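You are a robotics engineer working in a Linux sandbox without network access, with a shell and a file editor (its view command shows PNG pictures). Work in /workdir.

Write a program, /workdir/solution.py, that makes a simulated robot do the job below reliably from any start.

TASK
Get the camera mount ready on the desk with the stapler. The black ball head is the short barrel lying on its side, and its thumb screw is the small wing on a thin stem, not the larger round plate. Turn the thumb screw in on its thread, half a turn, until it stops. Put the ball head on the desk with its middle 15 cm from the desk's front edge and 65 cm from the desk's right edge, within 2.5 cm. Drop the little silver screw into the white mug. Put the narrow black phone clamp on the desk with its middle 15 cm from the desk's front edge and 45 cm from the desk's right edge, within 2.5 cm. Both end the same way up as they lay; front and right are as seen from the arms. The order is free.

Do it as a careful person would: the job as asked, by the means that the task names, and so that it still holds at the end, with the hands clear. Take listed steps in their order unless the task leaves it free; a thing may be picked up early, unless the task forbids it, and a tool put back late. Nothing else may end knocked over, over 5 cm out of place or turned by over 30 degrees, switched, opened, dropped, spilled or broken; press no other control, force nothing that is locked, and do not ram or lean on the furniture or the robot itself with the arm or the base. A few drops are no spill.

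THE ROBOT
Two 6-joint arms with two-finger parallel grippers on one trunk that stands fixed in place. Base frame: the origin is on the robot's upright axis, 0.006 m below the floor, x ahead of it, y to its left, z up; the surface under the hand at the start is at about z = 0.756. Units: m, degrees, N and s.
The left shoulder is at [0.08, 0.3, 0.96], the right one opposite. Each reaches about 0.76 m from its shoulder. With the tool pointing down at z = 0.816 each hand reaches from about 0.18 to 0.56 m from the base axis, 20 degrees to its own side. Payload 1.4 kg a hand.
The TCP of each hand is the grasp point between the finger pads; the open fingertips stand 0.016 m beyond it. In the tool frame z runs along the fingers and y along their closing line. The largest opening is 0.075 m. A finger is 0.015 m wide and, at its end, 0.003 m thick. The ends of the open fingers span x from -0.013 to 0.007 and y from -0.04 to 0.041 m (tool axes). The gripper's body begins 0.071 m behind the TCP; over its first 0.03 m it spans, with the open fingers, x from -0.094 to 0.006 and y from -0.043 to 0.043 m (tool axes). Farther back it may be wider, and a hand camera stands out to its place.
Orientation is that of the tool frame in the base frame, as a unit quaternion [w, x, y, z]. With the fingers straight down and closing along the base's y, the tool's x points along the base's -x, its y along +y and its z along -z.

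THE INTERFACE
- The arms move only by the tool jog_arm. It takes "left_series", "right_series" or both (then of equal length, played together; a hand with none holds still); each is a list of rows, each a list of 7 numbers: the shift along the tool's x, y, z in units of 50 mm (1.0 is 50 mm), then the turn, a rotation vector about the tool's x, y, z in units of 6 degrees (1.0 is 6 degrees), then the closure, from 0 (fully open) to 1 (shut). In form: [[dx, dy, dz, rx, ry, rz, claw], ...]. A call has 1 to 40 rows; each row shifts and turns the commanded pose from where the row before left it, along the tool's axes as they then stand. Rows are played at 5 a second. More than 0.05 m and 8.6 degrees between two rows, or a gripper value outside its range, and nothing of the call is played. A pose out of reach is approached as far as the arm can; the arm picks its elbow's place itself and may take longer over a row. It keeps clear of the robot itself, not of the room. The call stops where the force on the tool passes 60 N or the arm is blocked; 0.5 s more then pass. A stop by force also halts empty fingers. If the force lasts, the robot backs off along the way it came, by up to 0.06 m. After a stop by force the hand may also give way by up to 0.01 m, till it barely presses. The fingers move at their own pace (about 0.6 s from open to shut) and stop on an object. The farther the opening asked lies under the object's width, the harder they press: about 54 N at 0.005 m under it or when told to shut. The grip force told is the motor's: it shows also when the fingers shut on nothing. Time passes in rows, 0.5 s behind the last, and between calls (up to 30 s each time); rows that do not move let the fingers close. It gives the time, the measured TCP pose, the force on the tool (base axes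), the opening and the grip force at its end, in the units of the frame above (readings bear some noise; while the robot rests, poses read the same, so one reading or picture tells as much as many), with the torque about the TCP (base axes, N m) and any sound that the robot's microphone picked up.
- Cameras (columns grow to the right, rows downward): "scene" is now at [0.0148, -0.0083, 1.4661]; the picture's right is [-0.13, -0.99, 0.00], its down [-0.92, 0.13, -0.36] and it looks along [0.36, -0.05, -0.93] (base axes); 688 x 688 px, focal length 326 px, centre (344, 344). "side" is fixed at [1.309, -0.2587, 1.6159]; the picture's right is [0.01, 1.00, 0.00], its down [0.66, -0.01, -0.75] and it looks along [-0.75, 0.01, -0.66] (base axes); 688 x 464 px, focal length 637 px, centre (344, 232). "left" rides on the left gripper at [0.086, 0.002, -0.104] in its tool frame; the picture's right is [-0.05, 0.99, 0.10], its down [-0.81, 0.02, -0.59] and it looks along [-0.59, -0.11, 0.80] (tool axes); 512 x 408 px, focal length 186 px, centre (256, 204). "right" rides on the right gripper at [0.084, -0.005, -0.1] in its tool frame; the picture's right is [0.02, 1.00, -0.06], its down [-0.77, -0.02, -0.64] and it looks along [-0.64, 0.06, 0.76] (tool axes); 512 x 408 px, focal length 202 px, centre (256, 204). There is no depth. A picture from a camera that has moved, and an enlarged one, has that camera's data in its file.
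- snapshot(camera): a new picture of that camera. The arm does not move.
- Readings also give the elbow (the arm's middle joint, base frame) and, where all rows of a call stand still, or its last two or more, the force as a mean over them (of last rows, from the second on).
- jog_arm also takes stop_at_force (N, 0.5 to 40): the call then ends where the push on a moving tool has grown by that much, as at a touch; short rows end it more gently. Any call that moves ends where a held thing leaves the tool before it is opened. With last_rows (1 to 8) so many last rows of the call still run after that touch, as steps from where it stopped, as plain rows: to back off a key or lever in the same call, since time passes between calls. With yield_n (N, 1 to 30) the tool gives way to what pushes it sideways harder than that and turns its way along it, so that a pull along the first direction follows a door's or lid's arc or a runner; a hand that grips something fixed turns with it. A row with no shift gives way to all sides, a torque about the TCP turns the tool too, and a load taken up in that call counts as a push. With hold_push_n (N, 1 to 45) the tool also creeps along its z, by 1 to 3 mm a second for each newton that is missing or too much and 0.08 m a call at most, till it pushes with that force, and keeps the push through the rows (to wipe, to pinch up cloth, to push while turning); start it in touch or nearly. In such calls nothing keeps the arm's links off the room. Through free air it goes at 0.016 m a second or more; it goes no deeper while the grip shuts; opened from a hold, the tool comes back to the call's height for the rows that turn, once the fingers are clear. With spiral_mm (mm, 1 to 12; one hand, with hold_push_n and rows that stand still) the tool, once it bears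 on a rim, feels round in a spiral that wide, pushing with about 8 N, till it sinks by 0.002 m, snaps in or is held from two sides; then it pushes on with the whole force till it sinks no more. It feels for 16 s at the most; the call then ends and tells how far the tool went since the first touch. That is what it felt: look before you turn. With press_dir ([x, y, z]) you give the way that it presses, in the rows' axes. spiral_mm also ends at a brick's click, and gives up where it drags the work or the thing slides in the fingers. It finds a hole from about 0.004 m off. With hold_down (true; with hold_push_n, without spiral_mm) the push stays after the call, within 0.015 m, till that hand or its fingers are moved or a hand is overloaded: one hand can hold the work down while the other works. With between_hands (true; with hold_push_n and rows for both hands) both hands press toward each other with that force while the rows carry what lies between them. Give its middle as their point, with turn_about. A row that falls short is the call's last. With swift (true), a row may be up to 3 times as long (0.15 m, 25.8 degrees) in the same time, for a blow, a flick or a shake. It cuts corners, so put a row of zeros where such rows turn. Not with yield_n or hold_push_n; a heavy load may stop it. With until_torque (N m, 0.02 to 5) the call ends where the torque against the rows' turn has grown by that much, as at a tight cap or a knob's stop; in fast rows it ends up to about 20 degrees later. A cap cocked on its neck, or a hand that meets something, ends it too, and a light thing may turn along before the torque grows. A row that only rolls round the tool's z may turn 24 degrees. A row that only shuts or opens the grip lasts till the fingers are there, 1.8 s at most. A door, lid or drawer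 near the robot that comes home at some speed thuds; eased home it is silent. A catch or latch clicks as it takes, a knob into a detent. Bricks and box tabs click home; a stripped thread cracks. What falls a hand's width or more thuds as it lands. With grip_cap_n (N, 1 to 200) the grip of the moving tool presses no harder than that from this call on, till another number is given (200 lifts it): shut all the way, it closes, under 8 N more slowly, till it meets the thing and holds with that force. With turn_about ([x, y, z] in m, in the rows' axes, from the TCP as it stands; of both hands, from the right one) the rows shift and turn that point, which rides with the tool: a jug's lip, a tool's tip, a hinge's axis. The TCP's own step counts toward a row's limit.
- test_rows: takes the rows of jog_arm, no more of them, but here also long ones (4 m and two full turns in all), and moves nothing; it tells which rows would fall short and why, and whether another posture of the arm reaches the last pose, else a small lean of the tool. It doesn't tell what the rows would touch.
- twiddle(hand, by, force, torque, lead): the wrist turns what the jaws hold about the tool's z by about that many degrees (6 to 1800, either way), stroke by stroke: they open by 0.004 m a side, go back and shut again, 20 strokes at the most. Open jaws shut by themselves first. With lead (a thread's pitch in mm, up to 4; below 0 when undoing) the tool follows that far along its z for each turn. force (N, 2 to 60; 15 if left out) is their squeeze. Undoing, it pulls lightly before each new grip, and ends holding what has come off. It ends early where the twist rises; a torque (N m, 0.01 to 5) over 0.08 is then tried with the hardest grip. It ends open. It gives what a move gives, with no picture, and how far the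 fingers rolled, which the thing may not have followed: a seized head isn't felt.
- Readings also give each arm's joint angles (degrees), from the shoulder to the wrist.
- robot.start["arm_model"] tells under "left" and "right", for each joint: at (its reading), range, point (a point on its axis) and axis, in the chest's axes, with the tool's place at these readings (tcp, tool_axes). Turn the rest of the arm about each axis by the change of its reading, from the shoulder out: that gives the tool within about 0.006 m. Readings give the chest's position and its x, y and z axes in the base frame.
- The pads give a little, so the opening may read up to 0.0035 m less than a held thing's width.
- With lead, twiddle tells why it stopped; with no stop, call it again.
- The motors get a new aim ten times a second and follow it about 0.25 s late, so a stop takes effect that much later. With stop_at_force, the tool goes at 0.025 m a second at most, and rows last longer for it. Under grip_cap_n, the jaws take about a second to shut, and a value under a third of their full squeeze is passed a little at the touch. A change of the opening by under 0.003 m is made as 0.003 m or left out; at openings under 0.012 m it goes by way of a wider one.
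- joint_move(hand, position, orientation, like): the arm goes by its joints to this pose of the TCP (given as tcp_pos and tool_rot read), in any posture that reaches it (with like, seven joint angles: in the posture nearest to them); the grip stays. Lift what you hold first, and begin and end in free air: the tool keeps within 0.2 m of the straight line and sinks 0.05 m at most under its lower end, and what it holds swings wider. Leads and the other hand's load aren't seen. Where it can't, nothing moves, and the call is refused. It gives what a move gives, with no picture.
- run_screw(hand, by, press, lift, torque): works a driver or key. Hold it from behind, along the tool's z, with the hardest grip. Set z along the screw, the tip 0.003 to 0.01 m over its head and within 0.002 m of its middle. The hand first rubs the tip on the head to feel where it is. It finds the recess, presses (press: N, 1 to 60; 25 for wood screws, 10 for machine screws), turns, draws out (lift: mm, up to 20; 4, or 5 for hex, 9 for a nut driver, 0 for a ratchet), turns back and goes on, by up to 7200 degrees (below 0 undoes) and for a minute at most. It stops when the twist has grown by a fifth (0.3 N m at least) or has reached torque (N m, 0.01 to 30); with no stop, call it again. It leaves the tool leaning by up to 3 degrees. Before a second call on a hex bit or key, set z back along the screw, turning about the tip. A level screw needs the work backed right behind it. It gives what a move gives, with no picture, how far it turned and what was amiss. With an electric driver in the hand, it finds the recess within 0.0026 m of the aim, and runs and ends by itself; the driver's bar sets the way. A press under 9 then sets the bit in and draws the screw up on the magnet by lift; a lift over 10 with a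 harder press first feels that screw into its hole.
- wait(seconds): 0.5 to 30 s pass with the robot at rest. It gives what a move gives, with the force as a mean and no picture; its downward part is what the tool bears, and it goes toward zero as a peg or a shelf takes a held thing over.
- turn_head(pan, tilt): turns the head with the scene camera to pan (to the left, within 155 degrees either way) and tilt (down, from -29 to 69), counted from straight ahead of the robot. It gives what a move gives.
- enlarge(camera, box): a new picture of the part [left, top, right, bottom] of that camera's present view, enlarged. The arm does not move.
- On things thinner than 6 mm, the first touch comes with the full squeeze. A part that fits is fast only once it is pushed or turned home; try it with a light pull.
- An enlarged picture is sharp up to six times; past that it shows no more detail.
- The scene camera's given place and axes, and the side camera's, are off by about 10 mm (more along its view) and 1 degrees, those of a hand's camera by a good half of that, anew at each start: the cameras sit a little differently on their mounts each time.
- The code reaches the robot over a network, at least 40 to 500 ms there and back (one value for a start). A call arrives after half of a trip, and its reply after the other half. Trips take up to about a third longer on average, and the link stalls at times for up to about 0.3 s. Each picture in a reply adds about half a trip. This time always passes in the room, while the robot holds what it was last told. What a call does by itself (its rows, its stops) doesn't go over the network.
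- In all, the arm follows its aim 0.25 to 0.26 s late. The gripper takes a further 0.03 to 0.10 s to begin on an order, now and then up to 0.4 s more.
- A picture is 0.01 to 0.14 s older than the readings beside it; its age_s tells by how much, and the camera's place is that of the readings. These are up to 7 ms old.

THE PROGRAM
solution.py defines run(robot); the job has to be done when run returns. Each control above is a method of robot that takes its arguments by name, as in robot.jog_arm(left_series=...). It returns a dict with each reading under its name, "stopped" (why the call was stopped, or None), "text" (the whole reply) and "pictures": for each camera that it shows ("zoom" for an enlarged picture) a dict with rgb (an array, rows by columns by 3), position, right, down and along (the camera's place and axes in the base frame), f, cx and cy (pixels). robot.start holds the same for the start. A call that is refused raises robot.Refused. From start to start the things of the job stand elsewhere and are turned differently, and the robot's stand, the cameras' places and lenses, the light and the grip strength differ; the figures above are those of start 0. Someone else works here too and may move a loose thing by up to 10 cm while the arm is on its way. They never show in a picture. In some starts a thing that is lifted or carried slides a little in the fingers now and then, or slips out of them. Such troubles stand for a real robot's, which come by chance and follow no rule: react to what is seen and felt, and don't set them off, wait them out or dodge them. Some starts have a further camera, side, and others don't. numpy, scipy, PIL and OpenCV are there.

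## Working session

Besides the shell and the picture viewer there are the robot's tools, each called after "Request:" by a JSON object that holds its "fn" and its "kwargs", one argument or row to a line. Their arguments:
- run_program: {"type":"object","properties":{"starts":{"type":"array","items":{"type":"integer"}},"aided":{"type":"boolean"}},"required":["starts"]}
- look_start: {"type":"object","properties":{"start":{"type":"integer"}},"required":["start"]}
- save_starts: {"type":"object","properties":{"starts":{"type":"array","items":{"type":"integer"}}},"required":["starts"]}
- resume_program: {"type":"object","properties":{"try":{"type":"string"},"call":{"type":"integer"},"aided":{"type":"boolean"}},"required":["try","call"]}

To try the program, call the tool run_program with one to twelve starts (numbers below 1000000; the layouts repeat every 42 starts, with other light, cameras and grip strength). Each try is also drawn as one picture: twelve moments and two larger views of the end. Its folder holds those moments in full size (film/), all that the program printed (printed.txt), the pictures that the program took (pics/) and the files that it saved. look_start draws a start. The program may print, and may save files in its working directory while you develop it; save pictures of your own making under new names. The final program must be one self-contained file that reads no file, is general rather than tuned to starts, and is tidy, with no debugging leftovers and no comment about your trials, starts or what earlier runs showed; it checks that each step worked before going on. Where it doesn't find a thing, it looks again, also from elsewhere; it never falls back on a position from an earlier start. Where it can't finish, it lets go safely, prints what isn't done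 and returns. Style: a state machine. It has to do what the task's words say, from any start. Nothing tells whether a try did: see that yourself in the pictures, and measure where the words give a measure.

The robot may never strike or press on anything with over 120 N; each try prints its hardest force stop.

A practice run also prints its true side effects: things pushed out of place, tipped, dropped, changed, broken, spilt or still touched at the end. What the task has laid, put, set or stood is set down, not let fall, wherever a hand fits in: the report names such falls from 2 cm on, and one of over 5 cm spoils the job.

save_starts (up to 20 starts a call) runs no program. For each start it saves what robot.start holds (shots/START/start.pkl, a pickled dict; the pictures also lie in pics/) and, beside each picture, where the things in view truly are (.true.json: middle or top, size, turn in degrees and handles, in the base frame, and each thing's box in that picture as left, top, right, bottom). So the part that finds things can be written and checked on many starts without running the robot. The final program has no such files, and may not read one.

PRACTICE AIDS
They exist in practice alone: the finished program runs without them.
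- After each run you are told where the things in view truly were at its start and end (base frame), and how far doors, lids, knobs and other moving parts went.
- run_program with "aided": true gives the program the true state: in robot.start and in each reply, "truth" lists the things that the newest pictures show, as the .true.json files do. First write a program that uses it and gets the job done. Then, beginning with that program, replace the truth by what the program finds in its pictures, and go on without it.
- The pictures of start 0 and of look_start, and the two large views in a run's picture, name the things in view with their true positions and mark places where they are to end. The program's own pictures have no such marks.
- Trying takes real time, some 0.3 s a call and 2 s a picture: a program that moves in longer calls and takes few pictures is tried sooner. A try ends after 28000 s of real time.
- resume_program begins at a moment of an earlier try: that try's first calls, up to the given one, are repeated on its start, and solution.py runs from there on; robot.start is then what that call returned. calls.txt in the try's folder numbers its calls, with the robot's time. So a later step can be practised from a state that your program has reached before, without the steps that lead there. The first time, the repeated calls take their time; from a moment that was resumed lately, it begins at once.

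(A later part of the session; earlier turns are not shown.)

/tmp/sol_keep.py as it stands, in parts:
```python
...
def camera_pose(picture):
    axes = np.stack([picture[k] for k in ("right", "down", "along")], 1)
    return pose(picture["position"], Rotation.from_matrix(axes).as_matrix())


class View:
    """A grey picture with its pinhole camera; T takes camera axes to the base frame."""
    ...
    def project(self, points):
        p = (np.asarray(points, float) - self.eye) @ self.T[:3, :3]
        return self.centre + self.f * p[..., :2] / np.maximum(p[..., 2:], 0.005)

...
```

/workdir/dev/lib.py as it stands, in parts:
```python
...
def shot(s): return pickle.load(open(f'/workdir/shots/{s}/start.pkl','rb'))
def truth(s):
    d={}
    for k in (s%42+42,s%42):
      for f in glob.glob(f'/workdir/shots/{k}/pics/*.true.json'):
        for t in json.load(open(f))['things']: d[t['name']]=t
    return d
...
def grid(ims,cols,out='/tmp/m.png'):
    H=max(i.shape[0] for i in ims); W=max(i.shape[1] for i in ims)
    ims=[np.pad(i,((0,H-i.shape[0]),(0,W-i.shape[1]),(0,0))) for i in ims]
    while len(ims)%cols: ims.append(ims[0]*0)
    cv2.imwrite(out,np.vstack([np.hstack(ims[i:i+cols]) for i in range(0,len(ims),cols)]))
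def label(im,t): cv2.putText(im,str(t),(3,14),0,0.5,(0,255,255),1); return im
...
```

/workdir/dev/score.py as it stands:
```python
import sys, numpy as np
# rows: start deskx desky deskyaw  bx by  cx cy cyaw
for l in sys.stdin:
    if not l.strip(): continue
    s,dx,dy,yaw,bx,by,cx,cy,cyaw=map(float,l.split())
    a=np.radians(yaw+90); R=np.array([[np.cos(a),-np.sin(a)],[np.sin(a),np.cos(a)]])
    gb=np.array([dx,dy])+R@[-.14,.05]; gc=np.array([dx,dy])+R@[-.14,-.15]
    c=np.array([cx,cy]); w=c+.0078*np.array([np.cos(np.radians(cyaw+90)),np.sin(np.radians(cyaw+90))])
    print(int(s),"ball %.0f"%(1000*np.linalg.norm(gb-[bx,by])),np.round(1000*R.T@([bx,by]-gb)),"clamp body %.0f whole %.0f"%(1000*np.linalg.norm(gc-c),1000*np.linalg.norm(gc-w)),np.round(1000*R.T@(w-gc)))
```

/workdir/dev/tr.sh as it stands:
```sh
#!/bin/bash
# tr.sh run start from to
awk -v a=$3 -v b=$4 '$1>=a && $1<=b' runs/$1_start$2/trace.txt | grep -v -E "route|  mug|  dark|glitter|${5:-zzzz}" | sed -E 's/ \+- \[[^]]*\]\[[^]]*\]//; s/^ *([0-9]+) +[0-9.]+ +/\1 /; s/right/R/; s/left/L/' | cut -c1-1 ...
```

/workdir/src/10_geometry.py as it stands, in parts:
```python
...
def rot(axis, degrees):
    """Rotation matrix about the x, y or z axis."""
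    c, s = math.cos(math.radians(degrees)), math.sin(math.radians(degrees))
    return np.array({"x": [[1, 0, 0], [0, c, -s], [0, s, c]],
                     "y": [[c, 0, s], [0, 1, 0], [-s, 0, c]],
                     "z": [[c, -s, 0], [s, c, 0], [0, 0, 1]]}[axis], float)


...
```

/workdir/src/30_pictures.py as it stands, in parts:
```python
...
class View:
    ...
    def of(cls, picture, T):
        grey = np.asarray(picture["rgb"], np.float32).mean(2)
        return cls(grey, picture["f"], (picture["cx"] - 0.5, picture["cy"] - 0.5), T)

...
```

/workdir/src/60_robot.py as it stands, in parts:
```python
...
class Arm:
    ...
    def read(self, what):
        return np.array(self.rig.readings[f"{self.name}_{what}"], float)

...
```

Request:
{"fn": "run_program", "kwargs": {
  "starts": [39,84,86,87,88,90,91,97,98,99],
  "aided": true
}}

```text
start 39: the program ran to its end; ended at 367 s after 227 calls; force stops 0; side effects: none; picture: runs/018_start39/film.png
truly, at the start (base frame, m): camera ball head middle [0.281, 0.054, 0.76], turned -85.0 degrees; ball head thumb screw middle [0.281, 0.082, 0.76], turned to 0.0 degrees (shut 0.0, open 180.0); front right desk top [0.47, -0.084, 0.742], turned -90.0 degrees; mug middle [0.476, -0.151, 0.793], turned -168.0 degrees; phone clamp middle [0.634, -0.211, 0.756], turned 75.0 degrees; ball head camera plate middle [0.306, 0.037, 0.76], turned to -0.0 degrees (shut 0.0, open 120.0); stapler arm middle [0.567, 0.129, 0.785], turned to 0.0 degrees (shut 0.0, open 7.0); stapler middle [0.568, 0.13, 0.756], turned -123.0 degrees
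truly, at the end (base frame, m): camera ball head middle [0.331, -0.034, 0.76], turned -46.0 degrees; ball head thumb screw middle [0.313, -0.012, 0.76], turned to 180.0 degrees (shut 0.0, open 180.0); front right desk top [0.47, -0.084, 0.742], turned -90.0 degrees; mug middle [0.476, -0.151, 0.793], turned -168.0 degrees; phone clamp middle [0.335, -0.239, 0.756], turned 60.0 degrees
truly, parts that move: ball head thumb screw turns from 0 (shut) to 180 (open) degrees: 0 at the start, 0 to 180 on the way, 180 at the end; ball head camera plate turns from 0 (shut) to 120 (open) degrees: -0 at the start, -0 to 2.1 on the way, 2.1 at the end; stapler arm turns from 0 (shut) to 7 (open) degrees: 0 at the start, 0 to 0 on the way, 0 at the end; phone stand cradle turns from 0 (shut) to 50 (open) degrees: 0 at the start, 0 to 0 on the way, 0 at the end; clamp jaw slides from 0 (shut) to 32 (open) mm: -0 at the start, -0 to -0 on the way, -0 at the end; staple magazine turns from 0 (shut) to 6 (open) degrees: -0 at the start, -0 to -0 on the way, -0 at the end

start 84: the program ran to its end; ended at 372 s after 193 calls; force stops 0; side effects: none; picture: runs/018_start84/film.png
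truly, at the start (base frame, m): camera ball head middle [0.367, 0.11, 0.773], turned -73.0 degrees; ball head thumb screw middle [0.361, 0.138, 0.773], turned to 0.0 degrees (shut 0.0, open 180.0); front right desk top [0.449, -0.069, 0.756], turned -90.0 degrees; furniture screw middle [0.351, -0.174, 0.762], turned 146.0 degrees; mug middle [0.467, -0.337, 0.801], turned -85.0 degrees; phone clamp middle [0.59, -0.169, 0.769], turned 137.0 degrees; clamp jaw middle [0.564, -0.197, 0.767], slid to -0.0 (shut 0.0, open 0.032); ball head camera plate middle [0.395, 0.098, 0.773], turned to -0.0 degrees (shut 0.0, open 120.0); stapler arm middle [0.638, 0.214, 0.798], turned to 0.0 degrees (shut 0.0, open 7.0); staple magazine middle [0.637, 0.217, 0.777], turned to -0.0 degrees (shut 0.0, open 6.0); stapler middle [0.637, 0.215, 0.769], turned -76.0 degrees; phone stand cradle middle [0.706, 0.101, 0.793], turned to 0.0 degrees (shut 0.0, open 50.0); phone stand middle [0.702, 0.099, 0.766], turned -87.0 degrees
truly, at the end (base frame, m): camera ball head middle [0.311, -0.025, 0.773], turned -30.0 degrees; ball head thumb screw middle [0.288, -0.009, 0.773], turned to 180.0 degrees (shut 0.0, open 180.0); front right desk top [0.449, -0.069, 0.756], turned -90.0 degrees; mug middle [0.468, -0.337, 0.801], turned -85.0 degrees; phone clamp middle [0.301, -0.214, 0.769], turned -135.0 degrees
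truly, parts that move: ball head thumb screw turns from 0 (shut) to 180 (open) degrees: 0 at the start, 0 to 180 on the way, 180 at the end; clamp jaw slides from 0 (shut) to 32 (open) mm: -0 at the start, -0 to -0 on the way, -0 at the end; ball head camera plate turns from 0 (shut) to 120 (open) degrees: -0 at the start, -0 to 0.3 on the way, 0.3 at the end; stapler arm turns from 0 (shut) to 7 (open) degrees: 0 at the start, 0 to 0 on the way, 0 at the end; staple magazine turns from 0 (shut) to 6 (open) degrees: -0 at the start, -0 to -0 on the way, -0 at the end; phone stand cradle turns from 0 (shut) to 50 (open) degrees: 0 at the start, 0 to 0 on the way, 0 at the end

start 86: the program ran to its end; ended at 371 s after 217 calls; force stops 0; side effects: none; picture: runs/018_start86/film.png
truly, at the start (base frame, m): camera ball head middle [0.458, 0.128, 0.763], turned -89.0 degrees; front right desk top [0.454, -0.085, 0.746], turned -89.0 degrees; furniture screw middle [0.397, -0.037, 0.752], turned -10.0 degrees; mug middle [0.547, -0.023, 0.79], turned -67.0 degrees; phone clamp middle [0.693, -0.259, 0.759], turned -108.0 degrees; ball head camera plate middle [0.482, 0.109, 0.763], turned to -0.0 degrees (shut 0.0, open 120.0)
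truly, at the end (base frame, m): camera ball head middle [0.309, -0.035, 0.763], turned -30.0 degrees; front right desk top [0.454, -0.085, 0.746], turned -89.0 degrees; mug middle [0.547, -0.023, 0.79], turned -67.0 degrees; phone clamp middle [0.306, -0.244, 0.759], turned -30.0 degrees
truly, parts that move: ball head camera plate turns from 0 (shut) to 120 (open) degrees: -0 at the start, -0 to 0.5 on the way, 0.5 at the end; ball head thumb screw turns from 0 (shut) to 180 (open) degrees: 0 at the start, 0 to 180 on the way, 180 at the end; stapler arm turns from 0 (shut) to 7 (open) degrees: 0 at the start, 0 to 0 on the way, 0 at the end; staple magazine turns from 0 (shut) to 6 (open) degrees: -0 at the start, -0 to -0 on the way, -0 at the end; phone stand cradle turns from 0 (shut) to 50 (open) degrees: 0 at the start, 0 to 0 on the way, 0 at the end; clamp jaw slides from 0 (shut) to 32 (open) mm: -0 at the start, -0 to -0 on the way, -0 at the end

start 87: the program ran to its end; ended at 314 s after 194 calls; force stops 0; side effects: none; picture: runs/018_start87/film.png
truly, at the start (base frame, m): camera ball head middle [0.488, 0.03, 0.769], turned -96.0 degrees; ball head thumb screw middle [0.494, 0.058, 0.769], turned to 0.0 degrees (shut 0.0, open 180.0); front right desk top [0.448, -0.11, 0.752], turned -87.0 degrees; furniture screw middle [0.24, -0.104, 0.757], turned -87.0 degrees; mug middle [0.409, -0.16, 0.796], turned 91.0 degrees; phone clamp middle [0.547, -0.232, 0.765], turned 28.0 degrees; stapler arm middle [0.516, 0.189, 0.794], turned to 0.0 degrees (shut 0.0, open 7.0); staple magazine middle [0.514, 0.191, 0.773], turned to -0.0 degrees (shut 0.0, open 6.0); stapler middle [0.515, 0.19, 0.765], turned -60.0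 degrees; clamp jaw middle [0.529, -0.199, 0.762], slid to -0.0 (shut 0.0, open 0.032); ball head camera plate middle [0.51, 0.008, 0.769], turned to -0.0 degrees (shut 0.0, open 120.0); phone stand cradle middle [0.624, 0.114, 0.788], turned to 0.0 degrees (shut 0.0, open 50.0)
truly, at the end (base frame, m): camera ball head middle [0.307, -0.068, 0.769], turned -30.0 degrees; ball head thumb screw middle [0.283, -0.052, 0.769], turned to 180.0 degrees (shut 0.0, open 180.0); front right desk top [0.448, -0.11, 0.752], turned -87.0 degrees; furniture screw middle [0.419, -0.198, 0.763], turned 9.0 degrees; mug middle [0.409, -0.16, 0.796], turned 91.0 degrees; phone clamp middle [0.323, -0.274, 0.765], turned 45.0 degrees
truly, parts that move: ball head thumb screw turns from 0 (shut) to 180 (open) degrees: 0 at the start, 0 to 180 on the way, 180 at the end; stapler arm turns from 0 (shut) to 7 (open) degrees: 0 at the start, 0 to 0 on the way, 0 at the end; staple magazine turns from 0 (shut) to 6 (open) degrees: -0 at the start, -0 to -0 on the way, -0 at the end; clamp jaw slides from 0 (shut) to 32 (open) mm: -0 at the start, -0 to -0 on the way, -0 at the end; ball head camera plate turns from 0 (shut) to 120 (open) degrees: -0 at the start, -0 to 0.4 on the way, 0.3 at the end; phone stand cradle turns from 0 (shut) to 50 (open) degrees: 0 at the start, 0 to 0 on the way, 0 at the end

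start 88: the program ran to its end; ended at 450 s after 259 calls; force stops 0; side effects: none; picture: runs/018_start88/film.png
truly, at the start (base frame, m): camera ball head middle [0.263, 0.034, 0.763], turned -73.0 degrees; ball head thumb screw middle [0.257, 0.061, 0.763], turned to 0.0 degrees (shut 0.0, open 180.0); front right desk top [0.45, -0.082, 0.746], turned -85.0 degrees; furniture screw middle [0.254, -0.046, 0.752], turned 28.0 degrees; mug middle [0.536, -0.066, 0.794], turned 86.0 degrees; phone clamp middle [0.693, -0.199, 0.759], turned -34.0 degrees; ball head camera plate middle [0.292, 0.022, 0.763], turned to -0.0 degrees (shut 0.0, open 120.0); stapler arm middle [0.562, 0.242, 0.788], turned to 0.0 degrees (shut 0.0, open 7.0); staple magazine middle [0.562, 0.246, 0.767], turned to -0.0 degrees (shut 0.0, open 6.0); stapler middle [0.562, 0.244, 0.759], turned -88.0 degrees
truly, at the end (base frame, m): camera ball head middle [0.303, -0.041, 0.763], turned -31.0 degrees; ball head thumb screw middle [0.28, -0.025, 0.763], turned to 180.0 degrees (shut 0.0, open 180.0); front right desk top [0.45, -0.082, 0.746], turned -85.0 degrees; furniture screw middle [0.54, -0.085, 0.757], turned -63.0 degrees; mug middle [0.536, -0.066, 0.794], turned 86.0 degrees; phone clamp middle [0.314, -0.244, 0.759], turned -75.0 degrees
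truly, parts that move: ball head thumb screw turns from 0 (shut) to 180 (open) degrees: 0 at the start, 0 to 180 on the way, 180 at the end; ball head camera plate turns from 0 (shut) to 120 (open) degrees: -0 at the start, -0 to 6.5 on the way, 5.2 at the end; stapler arm turns from 0 (shut) to 7 (open) degrees: 0 at the start, 0 to 0 on the way, 0 at the end; staple magazine turns from 0 (shut) to 6 (open) degrees: -0 at the start, -0 to -0 on the way, -0 at the end; phone stand cradle turns from 0 (shut) to 50 (open) degrees: 0 at the start, 0 to 0 on the way, 0 at the end; clamp jaw slides from 0 (shut) to 32 (open) mm: -0 at the start, -0 to -0 on the way, -0 at the end

start 90: the program ran to its end; ended at 322 s after 198 calls; force stops 0; side effects: none; picture: runs/018_start90/film.png
truly, at the start (base frame, m): camera ball head middle [0.506, -0.034, 0.772], turned -79.0 degrees; ball head thumb screw middle [0.504, -0.006, 0.772], turned to 0.0 degrees (shut 0.0, open 180.0); front right desk top [0.489, -0.155, 0.754], turned -96.0 degrees; furniture screw middle [0.277, -0.253, 0.761], turned -178.0 degrees; mug middle [0.639, -0.336, 0.802], turned 71.0 degrees; phone clamp middle [0.624, -0.469, 0.767], turned 26.0 degrees; ball head camera plate middle [0.533, -0.049, 0.772], turned to -0.0 degrees (shut 0.0, open 120.0); stapler arm middle [0.659, 0.005, 0.797], turned to 0.0 degrees (shut 0.0, open 7.0); staple magazine middle [0.658, 0.008, 0.775], turned to -0.0 degrees (shut 0.0, open 6.0); stapler middle [0.659, 0.006, 0.767], turned -65.0 degrees
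truly, at the end (base frame, m): camera ball head middle [0.357, -0.088, 0.772], turned -60.0 degrees; ball head thumb screw middle [0.346, -0.062, 0.772], turned to 180.0 degrees (shut 0.0, open 180.0); front right desk top [0.489, -0.155, 0.754], turned -96.0 degrees; mug middle [0.637, -0.336, 0.802], turned 71.0 degrees; phone clamp middle [0.339, -0.297, 0.767], turned 47.0 degrees
truly, parts that move: ball head thumb screw turns from 0 (shut) to 180 (open) degrees: 0 at the start, 0 to 180 on the way, 180 at the end; ball head camera plate turns from 0 (shut) to 120 (open) degrees: -0 at the start, -0 to 4.7 on the way, 4.4 at the end; stapler arm turns from 0 (shut) to 7 (open) degrees: 0 at the start, 0 to 0 on the way, 0 at the end; staple magazine turns from 0 (shut) to 6 (open) degrees: -0 at the start, -0 to -0 on the way, -0 at the end; phone stand cradle turns from 0 (shut) to 50 (open) degrees: 0 at the start, 0 to 0 on the way, 0 at the end; clamp jaw slides from 0 (shut) to 32 (open) mm: -0 at the start, -0 to -0 on the way, -0 at the end

start 91: the program ran to its end; ended at 387 s after 222 calls; force stops 0; side effects: none; picture: runs/018_start91/film.png
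truly, at the start (base frame, m): camera ball head middle [0.334, 0.115, 0.768], turned -104.0 degrees; ball head thumb screw middle [0.343, 0.142, 0.768], turned to 0.0 degrees (shut 0.0, open 180.0); front right desk top [0.511, -0.036, 0.751], turned -97.0 degrees; furniture screw middle [0.239, 0.009, 0.757], turned 148.0 degrees; mug middle [0.443, -0.098, 0.797], turned 7.0 degrees; phone clamp middle [0.627, -0.114, 0.764], turned 15.0 degrees; ball head camera plate middle [0.352, 0.09, 0.768], turned to -0.0 degrees (shut 0.0, open 120.0); clamp jaw middle [0.617, -0.077, 0.761], slid to -0.0 (shut 0.0, open 0.032); stapler arm middle [0.643, 0.174, 0.793], turned to 0.0 degrees (shut 0.0, open 7.0); staple magazine middle [0.643, 0.177, 0.772], turned to -0.0 degrees (shut 0.0, open 6.0)
truly, at the end (base frame, m): camera ball head middle [0.376, 0.025, 0.768], turned -58.0 degrees; ball head thumb screw middle [0.364, 0.05, 0.768], turned to 180.0 degrees (shut 0.0, open 180.0); front right desk top [0.511, -0.036, 0.751], turned -97.0 degrees; furniture screw middle [0.426, -0.098, 0.762], turned -138.0 degrees; mug middle [0.443, -0.098, 0.797], turned 7.0 degrees; phone clamp middle [0.357, -0.182, 0.764], turned 30.0 degrees
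truly, parts that move: ball head thumb screw turns from 0 (shut) to 180 (open) degrees: 0 at the start, 0 to 180 on the way, 180 at the end; ball head camera plate turns from 0 (shut) to 120 (open) degrees: -0 at the start, -0 to 34.6 on the way, 14.1 at the end; clamp jaw slides from 0 (shut) to 32 (open) mm: -0 at the start, -0 to -0 on the way, -0 at the end; stapler arm turns from 0 (shut) to 7 (open) degrees: 0 at the start, 0 to 0 on the way, 0 at the end; staple magazine turns from 0 (shut) to 6 (open) degrees: -0 at the start, -0 to -0 on the way, -0 at the end; phone stand cradle turns from 0 (shut) to 50 (open) degrees: 0 at the start, 0 to 0 on the way, 0 at the end
present: stopped in row 11 (right hand): the held thing left the tool

start 97: the program ran to its end; ended at 358 s after 202 calls; force stops 0; side effects: none; picture: runs/018_start97/film.png
truly, at the start (base frame, m): camera ball head middle [0.564, 0.01, 0.759], turned -95.0 degrees; front right desk top [0.469, -0.047, 0.742], turned -89.0 degrees; furniture screw middle [0.374, -0.135, 0.748], turned -90.0 degrees; mug middle [0.499, -0.265, 0.791], turned 72.0 degrees; phone clamp middle [0.71, -0.32, 0.755], turned -55.0 degrees; ball head camera plate middle [0.586, -0.011, 0.759], turned to -0.0 degrees (shut 0.0, open 120.0)
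truly, at the end (base frame, m): camera ball head middle [0.325, -0.001, 0.76], turned -30.0 degrees; front right desk top [0.469, -0.047, 0.742], turned -89.0 degrees; furniture screw middle [0.467, -0.279, 0.754], turned -137.0 degrees; mug middle [0.499, -0.265, 0.791], turned 72.0 degrees; phone clamp middle [0.327, -0.205, 0.755], turned -19.0 degrees
truly, parts that move: ball head camera plate turns from 0 (shut) to 120 (open) degrees: -0 at the start, -0 to 1.1 on the way, 1.1 at the end; ball head thumb screw turns from 0 (shut) to 180 (open) degrees: 0 at the start, 0 to 180 on the way, 180 at the end; stapler arm turns from 0 (shut) to 7 (open) degrees: 0 at the start, 0 to 0 on the way, 0 at the end; staple magazine turns from 0 (shut) to 6 (open) degrees: -0 at the start, -0 to -0 on the way, -0 at the end; phone stand cradle turns from 0 (shut) to 50 (open) degrees: 0 at the start, 0 to 0 on the way, 0 at the end; clamp jaw slides from 0 (shut) to 32 (open) mm: -0 at the start, -0 to -0 on the way, -0 at the end

start 98: the program ran to its end; ended at 362 s after 219 calls; force stops 0; side effects: none; picture: runs/018_start98/film.png
truly, at the start (base frame, m): camera ball head middle [0.587, 0.086, 0.76], turned -101.0 degrees; front right desk top [0.5, -0.08, 0.743], turned -93.0 degrees; mug middle [0.496, -0.178, 0.79], turned 26.0 degrees; phone clamp middle [0.751, -0.297, 0.756], turned -5.0 degrees; ball head camera plate middle [0.606, 0.062, 0.76], turned to -0.0 degrees (shut 0.0, open 120.0)
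truly, at the end (base frame, m): camera ball head middle [0.368, -0.031, 0.76], turned -46.0 degrees; front right desk top [0.5, -0.08, 0.743], turned -93.0 degrees; mug middle [0.496, -0.178, 0.79], turned 26.0 degrees; phone clamp middle [0.359, -0.233, 0.756], turned 29.0 degrees
truly, parts that move: ball head camera plate turns from 0 (shut) to 120 (open) degrees: -0 at the start, -0 to 0.9 on the way, 0.3 at the end; ball head thumb screw turns from 0 (shut) to 180 (open) degrees: 0 at the start, 0 to 180 on the way, 180 at the end; stapler arm turns from 0 (shut) to 7 (open) degrees: 0 at the start, 0 to 0 on the way, 0 at the end; staple magazine turns from 0 (shut) to 6 (open) degrees: -0 at the start, -0 to -0 on the way, -0 at the end; phone stand cradle turns from 0 (shut) to 50 (open) degrees: 0 at the start, 0 to 0 on the way, 0 at the end; clamp jaw slides from 0 (shut) to 32 (open) mm: -0 at the start, -0 to -0 on the way, -0 at the end

start 99: the program ran to its end; ended at 466 s after 277 calls; force stops 0; side effects: none; picture: runs/018_start99/film.png
truly, at the start (base frame, m): camera ball head middle [0.481, -0.144, 0.763], turned -90.0 degrees; ball head thumb screw middle [0.484, -0.116, 0.763], turned to 0.0 degrees (shut 0.0, open 180.0); front right desk top [0.457, -0.122, 0.745], turned -95.0 degrees; mug middle [0.518, -0.306, 0.791], turned 2.0 degrees; phone clamp middle [0.632, -0.331, 0.758], turned 141.0 degrees; ball head camera plate middle [0.505, -0.164, 0.763], turned to -0.0 degrees (shut 0.0, open 120.0); clamp jaw middle [0.608, -0.36, 0.756], slid to -0.0 (shut 0.0, open 0.032)
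truly, at the end (base frame, m): camera ball head middle [0.324, -0.062, 0.763], turned -46.0 degrees; ball head thumb screw middle [0.306, -0.04, 0.763], turned to 180.0 degrees (shut 0.0, open 180.0); front right desk top [0.457, -0.122, 0.745], turned -95.0 degrees; mug middle [0.518, -0.306, 0.791], turned 2.0 degrees; phone clamp middle [0.309, -0.251, 0.758], turned 150.0 degrees; clamp jaw middle [0.29, -0.284, 0.756], slid to -0.0 (shut 0.0, open 0.032)
truly, parts that move: ball head thumb screw turns from 0 (shut) to 180 (open) degrees: 0 at the start, 0 to 180 on the way, 180 at the end; ball head camera plate turns from 0 (shut) to 120 (open) degrees: -0 at the start, -0 to 26.9 on the way, 1.9 at the end; clamp jaw slides from 0 (shut) to 32 (open) mm: -0 at the start, -0 to -0 on the way, -0 at the end; stapler arm turns from 0 (shut) to 7 (open) degrees: 0 at the start, 0 to 0 on the way, 0 at the end; phone stand cradle turns from 0 (shut) to 50 (open) degrees: 0 at the start, 0 to 0 on the way, 0 at the end; staple magazine turns from 0 (shut) to 6 (open) degrees: -0 at the start, -0 to -0 on the way, -0 at the end
take_ball_head: the ball head does not sit well in the fingers
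present: stopped in row 6 (right hand): the held thing left the tool
take_to_goal: the thing is not where it was
```

```bash
cd /workdir; python dev/score.py <<'EOF'
39 .47 -.084 -90 .331 -.034 .335 -.239 60
84 .449 -.069 -90 .311 -.025 .301 -.214 -135
86 .454 -.085 -89 .309 -.035 .306 -.244 -30
87 .448 -.11 -87 .307 -.068 .323 -.274 45
88 .45 -.082 -85 .303 -.041 .314 -.244 -75
90 .489 -.155 -96 .357 -.088 .339 -.297 47
91 .511 -.036 -97 .376 .025 .357 -.182 30
97 .469 -.047 -89 .325 -.001 .327 -.205 -19
98 .5 -.08 -93 .368 -.031 .359 -.233 29
99 .457 -.122 -95 .324 -.062 .309 -.251 150
EOF
for s in 39 84 86 87 88 90 91 97 98 99; do echo "$s: $(grep -E '~ furniture screw' runs/018_start$s/trace.txt | tail -1 | cut -c1-90) | $(grep -c 'take ' runs/018_start$s/trace.txt) takes"; done; grep -n -E "TROUBLE|take |TEXT|STOPPED" runs/018_start{91,99}/trace.txt | cut -c1-170
```

```text
39 ball 1 [1. 0.] clamp body 7 whole 2 [-2. -1.]
84 ball 6 [ 2. -6.] clamp body 9 whole 3 [-2. -1.]
86 ball 5 [-4.  3.] clamp body 13 whole 7 [-7.  0.]
87 ball 2 [ 1. -1.] clamp body 10 whole 2 [ 1. -1.]
88 ball 5 [-3.  4.] clamp body 10 whole 3 [-2.  2.]
90 ball 3 [2. 3.] clamp body 9 whole 2 [-1. -2.]
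91 ball 6 [-1. -6.] clamp body 15 whole 7 [ 0. -7.]
97 ball 4 [-3. -1.] clamp body 7 whole 3 [-2.  2.]
98 ball 10 [ 6. -8.] clamp body 12 whole 5 [ 3. -4.]
99 ball 3 [ 2. -2.] clamp body 9 whole 2 [1. 2.]
39:  70  117.0       ~ furniture screw [0.484, -0.121, 0.756] 45.0 42 | 4 takes
84:  70  142.5       ~ furniture screw [0.481, -0.309, 0.767] 79.0 92 | 3 takes
86:  84  147.9       ~ furniture screw [0.552, -0.002, 0.758] -113.0 62 | 3 takes
87:  65  113.2       ~ furniture screw [0.419, -0.198, 0.763] 9.0 66 | 3 takes
88:  72  132.2       ~ furniture screw [0.54, -0.085, 0.757] -63.0 113 | 5 takes
90:  71  122.8       ~ furniture screw [0.618, -0.373, 0.766] 177.0 92 | 3 takes
91:  74  131.6       ~ furniture screw [0.426, -0.098, 0.762] -138.0 92 | 4 takes
97:  70  131.1       ~ furniture screw [0.467, -0.279, 0.754] -137.0 92 | 3 takes
98:  81  141.1       ~ furniture screw [0.483, -0.198, 0.754] -3.0 92 | 3 takes
99:  71  127.1       ~ furniture screw [0.489, -0.321, 0.756] 79.0 101 | 7 takes
runs/018_start91/trace.txt:31: 47   79.2   take screw right margin 28 cost 0.0 [-1 2 11] [-90 -2 0]
runs/018_start91/trace.txt:71: 84  140.0   take ball head right margin 19 cost 0.5 [-25 0 6] [0 -12 0]
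runs/018_start91/trace.txt:87:104  181.5 STOPPED stopped in row 11 (right hand): the held thing left the tool; the commanded pose is now the measured one
runs/018_start91/trace.txt:90:104  181.5 TROUBLE play stopped in row 11 (right hand): the held thing left the tool
runs/018_start91/trace.txt:100:110  191.9   take ball head right margin 31 cost 1.5 [-26 0 5] [0 -32 0]
runs/018_start91/trace.txt:202:188  322.2   take clamp right margin 27 cost 4.5 [-33 13 29] [-90 -32 0]
runs/018_start99/trace.txt:31: 48   82.5   take screw right margin 50 cost 0.0 [-1 -2 11] [90 -2 0]
runs/018_start99/trace.txt:73: 82  134.8   take ball head right margin 28 cost 1.0 [-26 0 6] [0 -27 0]
runs/018_start99/trace.txt:86: 97  168.7 TROUBLE take the ball head does not sit well in the fingers
runs/018_start99/trace.txt:115:119  196.3   take ball head right margin 28 cost 1.0 [-26 0 6] [0 -27 0]
runs/018_start99/trace.txt:132:133  227.2 STOPPED stopped in row 6 (right hand): the held thing left the tool; the commanded pose is now the measured one
runs/018_start99/trace.txt:135:133  227.2 TROUBLE play stopped in row 6 (right hand): the held thing left the tool
runs/018_start99/trace.txt:145:138  234.7   take ball head right margin 28 cost 1.0 [-26 0 6] [0 -27 0]
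runs/018_start99/trace.txt:241:228  374.4   take clamp right margin 18 cost 8.0 [-24 1 21] [-170 23 0]
runs/018_start99/trace.txt:246:230  387.1 TROUBLE adopt the thing is not where it was
runs/018_start99/trace.txt:256:235  393.9   take clamp right margin 25 cost 1.5 [-34 0 20] [0 -32 0]
```

```bash
cd /workdir && for s in 39 84 86 87 88 90 91 97 98 99; do echo -n "$s: "; awk '/== /{st=$4} /~ camera ball head/{gsub(/[\[\],]/,""); if(!z0) z0=$9; if(st=="present"||st=="pinch_wing"||st=="turn_thumb_screw"||st=="take_ball_head") printf "%s%.0f/%s ", substr(st,1,2), $9*1000, $11}' runs/018_start$s/trace.txt; echo; done; dev/tr.sh 018 91 100 110;  dev/tr.sh 018 99 93 136 "sight|grip"
```

```text
39: ta780/0 ta785/0 ta776/2 ta784/0 pr801/40 pr805/41 
84: ta791/1 ta798/0 pr834/40 pr830/40 tu833/41 
86: ta780/1 ta786/1 pr807/40 pr810/42 
87: ta785/1 ta794/0 pr824/51 pr816/52 tu820/53 tu817/52 
88: ta782/1 ta787/0 ta779/2 ta789/0 pr796/40 pr801/42 tu798/41 tu801/42 
90: ta777/2 ta795/0 pr824/41 pr826/42 tu829/43 
91: ta778/1 ta793/0 pr768/0 ta782/1 ta795/0 pr809/41 pr816/42 tu816/43 tu813/42 tu811/42 
97: ta780/1 pr815/40 pr810/40 tu813/41 
98: ta760/1 ta773/1 ta778/0 pr814/40 pr810/41 tu807/41 tu807/41 
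99: ta763/3 ta779/2 ta785/1 pr763/0 ta780/2 ta786/1 pr808/39 pr805/40 pr808/41 tu811/41 tu813/42 tu810/41 
100 grip R 0 -> 34.3 53.9
101 ~ camera ball head [0.333, 0.112, 0.778] -105.0 1
102 ~ camera ball head [0.336, 0.118, 0.793] -105.0 0
102 settle R n2 [0.8 2.0 1.4][0.3 -0.3 0.2] lead [2 4 12] F [3 5 -2]
103 seat [-0.7 -0.1 0.3][-0.3 -0.9 0.1] q0.87 w34.3
103 == present cpu 24 real 161 
104 STOPPED stopped in row 11 (R hand): the held thing L the tool; the commanded pose is now the measured one
104 ~ camera ball head [0.376, 0.172, 0.768] -84.0 0
104 ~ ball head camera plate 34.6
104 TROUBLE play stopped in row 11 (R hand): the held thing L the tool
104 == recover cpu 25 real 165 
106 == choose cpu 25 real 173 ['mug', 'screw']
110 things ball head [-0 149] clamp [274 69] False clutter 3
110 == look_around cpu 30 real 188 
110 == take_ball_head cpu 30 real 188 
110 take ball head R margin 31 cost 1.5 [-26 0 5] [0 -32 0]
93 settle R n2 [0.1 -0.3 -0.2][-0.2 0.2 0.2] lead [-1 -2 -7] F [0 -0 2]
96 ~ camera ball head [0.474, -0.146, 0.763] -93.0 3
96 settle R n1 [-1.6 -0.5 -3.2][-0.2 0.5 0.1] lead [7 2 9] F [-1 -1 1]
97 seat [13.8 0.3 11.1][-1.7 -2.5 -1.2] q0.86 w31.4
97 TROUBLE take the ball head does not sit well in the fingers
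97 == recover cpu 25 real 167 
97 == set_down cpu 25 real 167 
98 ~ camera ball head [0.464, -0.148, 0.781] -75.0 2
99 seat [0.2 -0.1 -0.3][0.0 -0.1 0.1] q0.91 w31.4
100 ~ camera ball head [0.467, -0.148, 0.767] -75.0 1
102 ~ camera ball head [0.472, -0.146, 0.77] -75.0 0
102 settle R n3 [-0.8 0.4 -0.9][-0.1 -0.0 0.2] lead [13 2 10] F [-3 -0 -2]
103 ~ camera ball head [0.475, -0.145, 0.772] -75.0 1
104 ~ camera ball head [0.479, -0.143, 0.772] -75.0 1
105 ~ camera ball head [0.479, -0.144, 0.767] -75.0 1
107 ~ camera ball head [0.482, -0.144, 0.763] -75.0 1
108 ~ camera ball head [0.487, -0.142, 0.763] -75.0 1
109 ~ camera ball head [0.491, -0.14, 0.763] -75.0 1
111 touch R n9 [474.3 -145.4 785.4]
112 ~ camera ball head [0.475, -0.146, 0.763] -75.0 0
112 ~ ball head camera plate 22.7
112 settle R n1 [0.5 0.2 0.2][-0.0 -0.1 -0.0] lead [-6 -4 -0] F [-2 -2 -0]
114 settle R n1 [-3.2 -1.6 -1.0][-0.2 0.9 -0.0] lead [5 1 7] F [-1 -0 -4]
115 == choose cpu 27 real 192 ['mug', 'screw']
119 things ball head [154 -85] clamp [325 -78] False clutter 3
119 == look_around cpu 31 real 202 
119 == take_ball_head cpu 31 real 202 
119 take ball head R margin 28 cost 1.0 [-26 0 6] [0 -27 0]
122 settle R n1 [-1.2 -1.0 0.1][-0.0 0.1 0.0] lead [-1 0 -5] F [1 -1 3]
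126 settle R n2 [0.7 1.2 -0.8][0.2 -0.1 -0.2] lead [2 1 4] F [3 0 -1]
127 settle R n1 [1.0 0.0 0.1][0.2 -0.6 -0.4] lead [-1 -2 -4] F [0 1 2]
130 ~ camera ball head [0.466, -0.15, 0.779] -75.0 2
130 ~ ball head camera plate 26.8
131 ~ camera ball head [0.473, -0.147, 0.785] -75.0 1
131 settle R n2 [-1.1 -0.6 -0.3][-0.1 0.5 -0.0] lead [12 4 12] F [-3 0 -3]
132 seat [-1.4 -0.0 -2.2][0.1 0.8 0.2] q0.92 w34.3
132 == present cpu 33 real 222 
133 STOPPED stopped in row 6 (R hand): the held thing L the tool; the commanded pose is now the measured one
133 ~ camera ball head [0.458, -0.092, 0.763] -73.0 0
133 ~ ball head camera plate 1.7
133 TROUBLE play stopped in row 6 (R hand): the held thing L the tool
133 == recover cpu 34 real 226 
134 == choose cpu 34 real 232 ['mug', 'screw']
```

```bash
cd /workdir && cat > /tmp/t.py <<'EOF'
exec(open('/workdir/dev/lib.py').read())
for s in range(42):
    t=truth(s)
    if 'phone clamp' not in t: print(s,'no clamp',list(t)); continue
    c=np.array(t['phone clamp']['centre']); d=[v for k,v in t.items() if 'desk' in k][0]
    dc=np.array(d.get('centre',d.get('top'))); a=d['yaw']+90
    loc=rot('z',a).T@(c-dc)
    if loc[0]>0.24: print(s,c,'desk',dc,a,'local',loc[:2]+[.29,.6],'dist R',np.linalg.norm(c[:2]-[.08,-.3]).round(3),'yaw',t['phone clamp']['yaw'])
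EOF
python /tmp/t.py; ls shots/1/pics shots/43/pics
```

```text
1 [ 0.892 -0.299  0.761] desk [ 0.469 -0.132  0.748] -3.0 local [0.7212 0.4554] dist R 0.812 yaw -99.0
5 [ 0.954 -0.204  0.768] desk [ 0.498 -0.096  0.755] 4.0 local [0.7374 0.4605] dist R 0.879 yaw -87.0
8 [ 0.849 -0.336  0.771] desk [ 0.437 -0.168  0.758] -5.0 local [0.7151 0.4685] dist R 0.77 yaw -99.0
9 [ 0.918 -0.255  0.753] desk [ 0.484 -0.113  0.74 ] 0.0 local [0.724 0.458] dist R 0.839 yaw -86.0
10 [ 0.944 -0.289  0.758] desk [ 0.523 -0.113  0.745] -4.0 local [0.7223 0.4538] dist R 0.864 yaw -95.0
12 [ 0.75  -0.311  0.767] desk [0.5   0.096 0.753] 1.0 local [0.5329 0.1887] dist R 0.67 yaw -73.0
14 [ 0.751 -0.297  0.756] desk [ 0.5   -0.08   0.743] -3.0 local [0.552  0.3964] dist R 0.671 yaw -5.0
20 [ 0.742 -0.226  0.773] desk [ 0.493 -0.077  0.76 ] 1.0 local [0.5364 0.4467] dist R 0.666 yaw -52.0
21 [ 0.706 -0.246  0.765] desk [ 0.443 -0.15   0.752] -6.0 local [0.5616 0.532 ] dist R 0.628 yaw -177.0
22 [ 0.755 -0.238  0.773] desk [ 0.506 -0.109  0.76 ] -2.0 local [0.5434 0.4798] dist R 0.678 yaw -163.0
27 [ 0.757 -0.324  0.766] desk [ 0.474 -0.02   0.753] 6.0 local [0.5397 0.2681] dist R 0.677 yaw -161.0
33 [ 0.688 -0.336  0.765] desk [ 0.446 -0.152  0.752] -1.0 local [0.5352 0.4203] dist R 0.609 yaw -123.0
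34 [ 0.929 -0.14   0.756] desk [ 0.491 -0.029  0.743] 3.0 local [0.7216 0.4662] dist R 0.864 yaw -86.0
shots/1/pics:
000_left.json
000_left.png
000_left.true.json
000_right.json
000_right.png
000_right.true.json
000_scene.json
000_scene.png
000_scene.true.json
000_side.json
000_side.png
000_side.true.json

shots/43/pics:
000_left.json
000_left.png
000_left.true.json
000_right.json
000_right.png
000_right.true.json
000_scene.json
000_scene.png
000_scene.true.json
000_side.json
000_side.png
000_side.true.json
```

```bash
cd /workdir && cat > /tmp/t.py <<'EOF'
exec(open('/workdir/dev/lib.py').read())
ims=[]
for s in (8,50,1,43):
    for cam in ('scene','side'):
        f=f'shots/{s}/pics/000_{cam}.png'
        if not os.path.exists(f): continue
        im=cv2.imread(f); t=json.load(open(f[:-4]+'.true.json'))['things']
        for x in t:
            if x['name']=='phone clamp':
                b=[int(v) for v in x['box']]; cv2.rectangle(im,(b[0]-4,b[1]-4),(b[2]+4,b[3]+4),(0,0,255),1); print(s,cam,x)
        ims.append(label(im[:464],f'{s} {cam}'))
grid(ims[:4],2)
EOF
python /tmp/t.py
```

```text
Traceback (most recent call last):
  File "/tmp/t.py", line 10, in <module>
    b=[int(v) for v in x['box']]; cv2.rectangle(im,(b[0]-4,b[1]-4),(b[2]+4,b[3]+4),(0,0,255),1); print(s,cam,x)
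                       ~^^^^^^^
KeyError: 'box'
```

View /tmp/m.png

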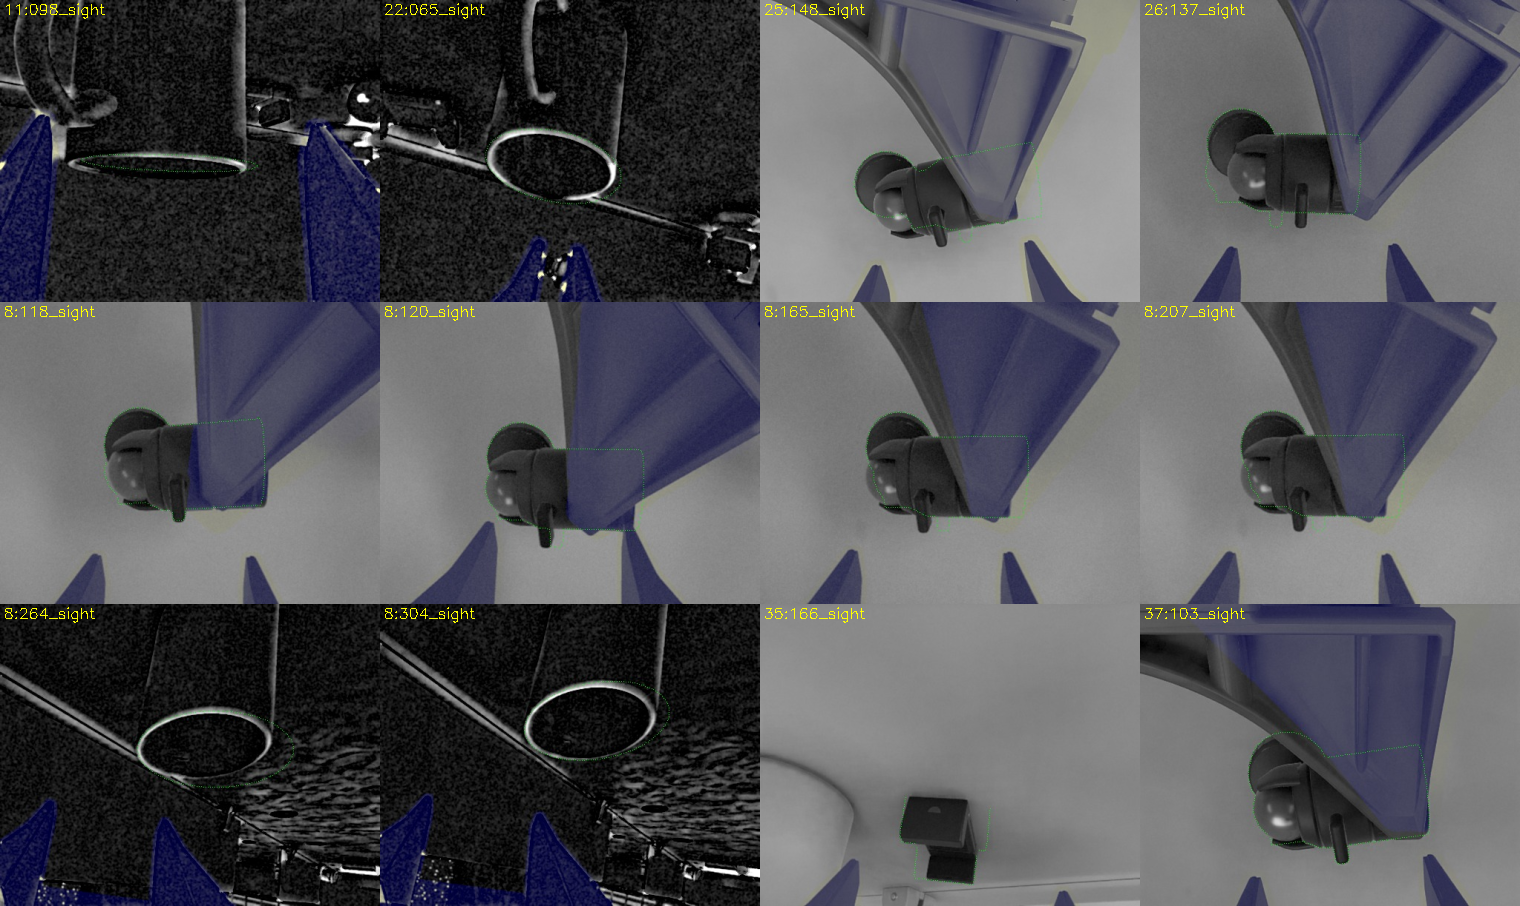

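```bash
cd /workdir && cat > /tmp/t.py <<'EOF'
exec(open('/workdir/dev/lib.py').read())
ims=[]
for s in (8,50,1,43):
    for cam in ('scene','side'):
        f=f'shots/{s}/pics/000_{cam}.png'
        if not os.path.exists(f): continue
        im=cv2.imread(f); t=json.load(open(f[:-4]+'.true.json'))['things']
        for x in t:
            if x['name']=='phone clamp':
                k=[k for k in x if 'box' in k][0]
                b=[int(v) for v in x[k]]; cv2.rectangle(im,(b[0]-4,b[1]-4),(b[2]+4,b[3]+4),(0,0,255),1); print(s,cam,x)
        ims.append(label(im[:464].copy(),f'{s} {cam}'))
grid(ims[:4],2,'/tmp/n.png')
EOF
python /tmp/t.py
```

```text
Traceback (most recent call last):
  File "/tmp/t.py", line 10, in <module>
    k=[k for k in x if 'box' in k][0]
      ~~~~~~~~~~~~~~~~~~~~~~~~~~~~^^^
IndexError: list index out of range
```

```bash
cd /workdir && python -c "
import json
d=json.load(open('shots/8/pics/000_side.true.json'));print(d.keys());print([x for x in d['things'] if 'clamp' in x['name']])" ; cat > /tmp/t.py <<'EOF'
exec(open('/workdir/dev/lib.py').read())
ims=[]
for s in (8,50,1,43):
    for cam in ('scene','side'):
        if cam not in shot(s)['pictures']: continue
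        p=shot(s)['pictures'][cam]; v=View.of(p,camera_pose(p)); im=p['rgb'][:,:,::-1].copy()
        u=v.project(np.array([truth(s)['phone clamp']['centre']]))[0].astype(int); cv2.circle(im,(int(u[0]),int(u[1])),26,(0,0,255),1)
        ims.append(label(im[:464].copy(),f'{s} {cam}'))
grid(ims[:4],2,'/tmp/n.png')
EOF
python /tmp/t.py && echo ok
```

```text
dict_keys(['time_s', 'things'])
[{'name': 'phone clamp', 'centre': [0.849, -0.336, 0.771], 'size': [0.034, 0.059, 0.027], 'yaw': -99.0, 'tilt': 0, 'foot_top_z': [0.758, 0.784], 'box': [71, 234, 103, 262]}]
ok
```

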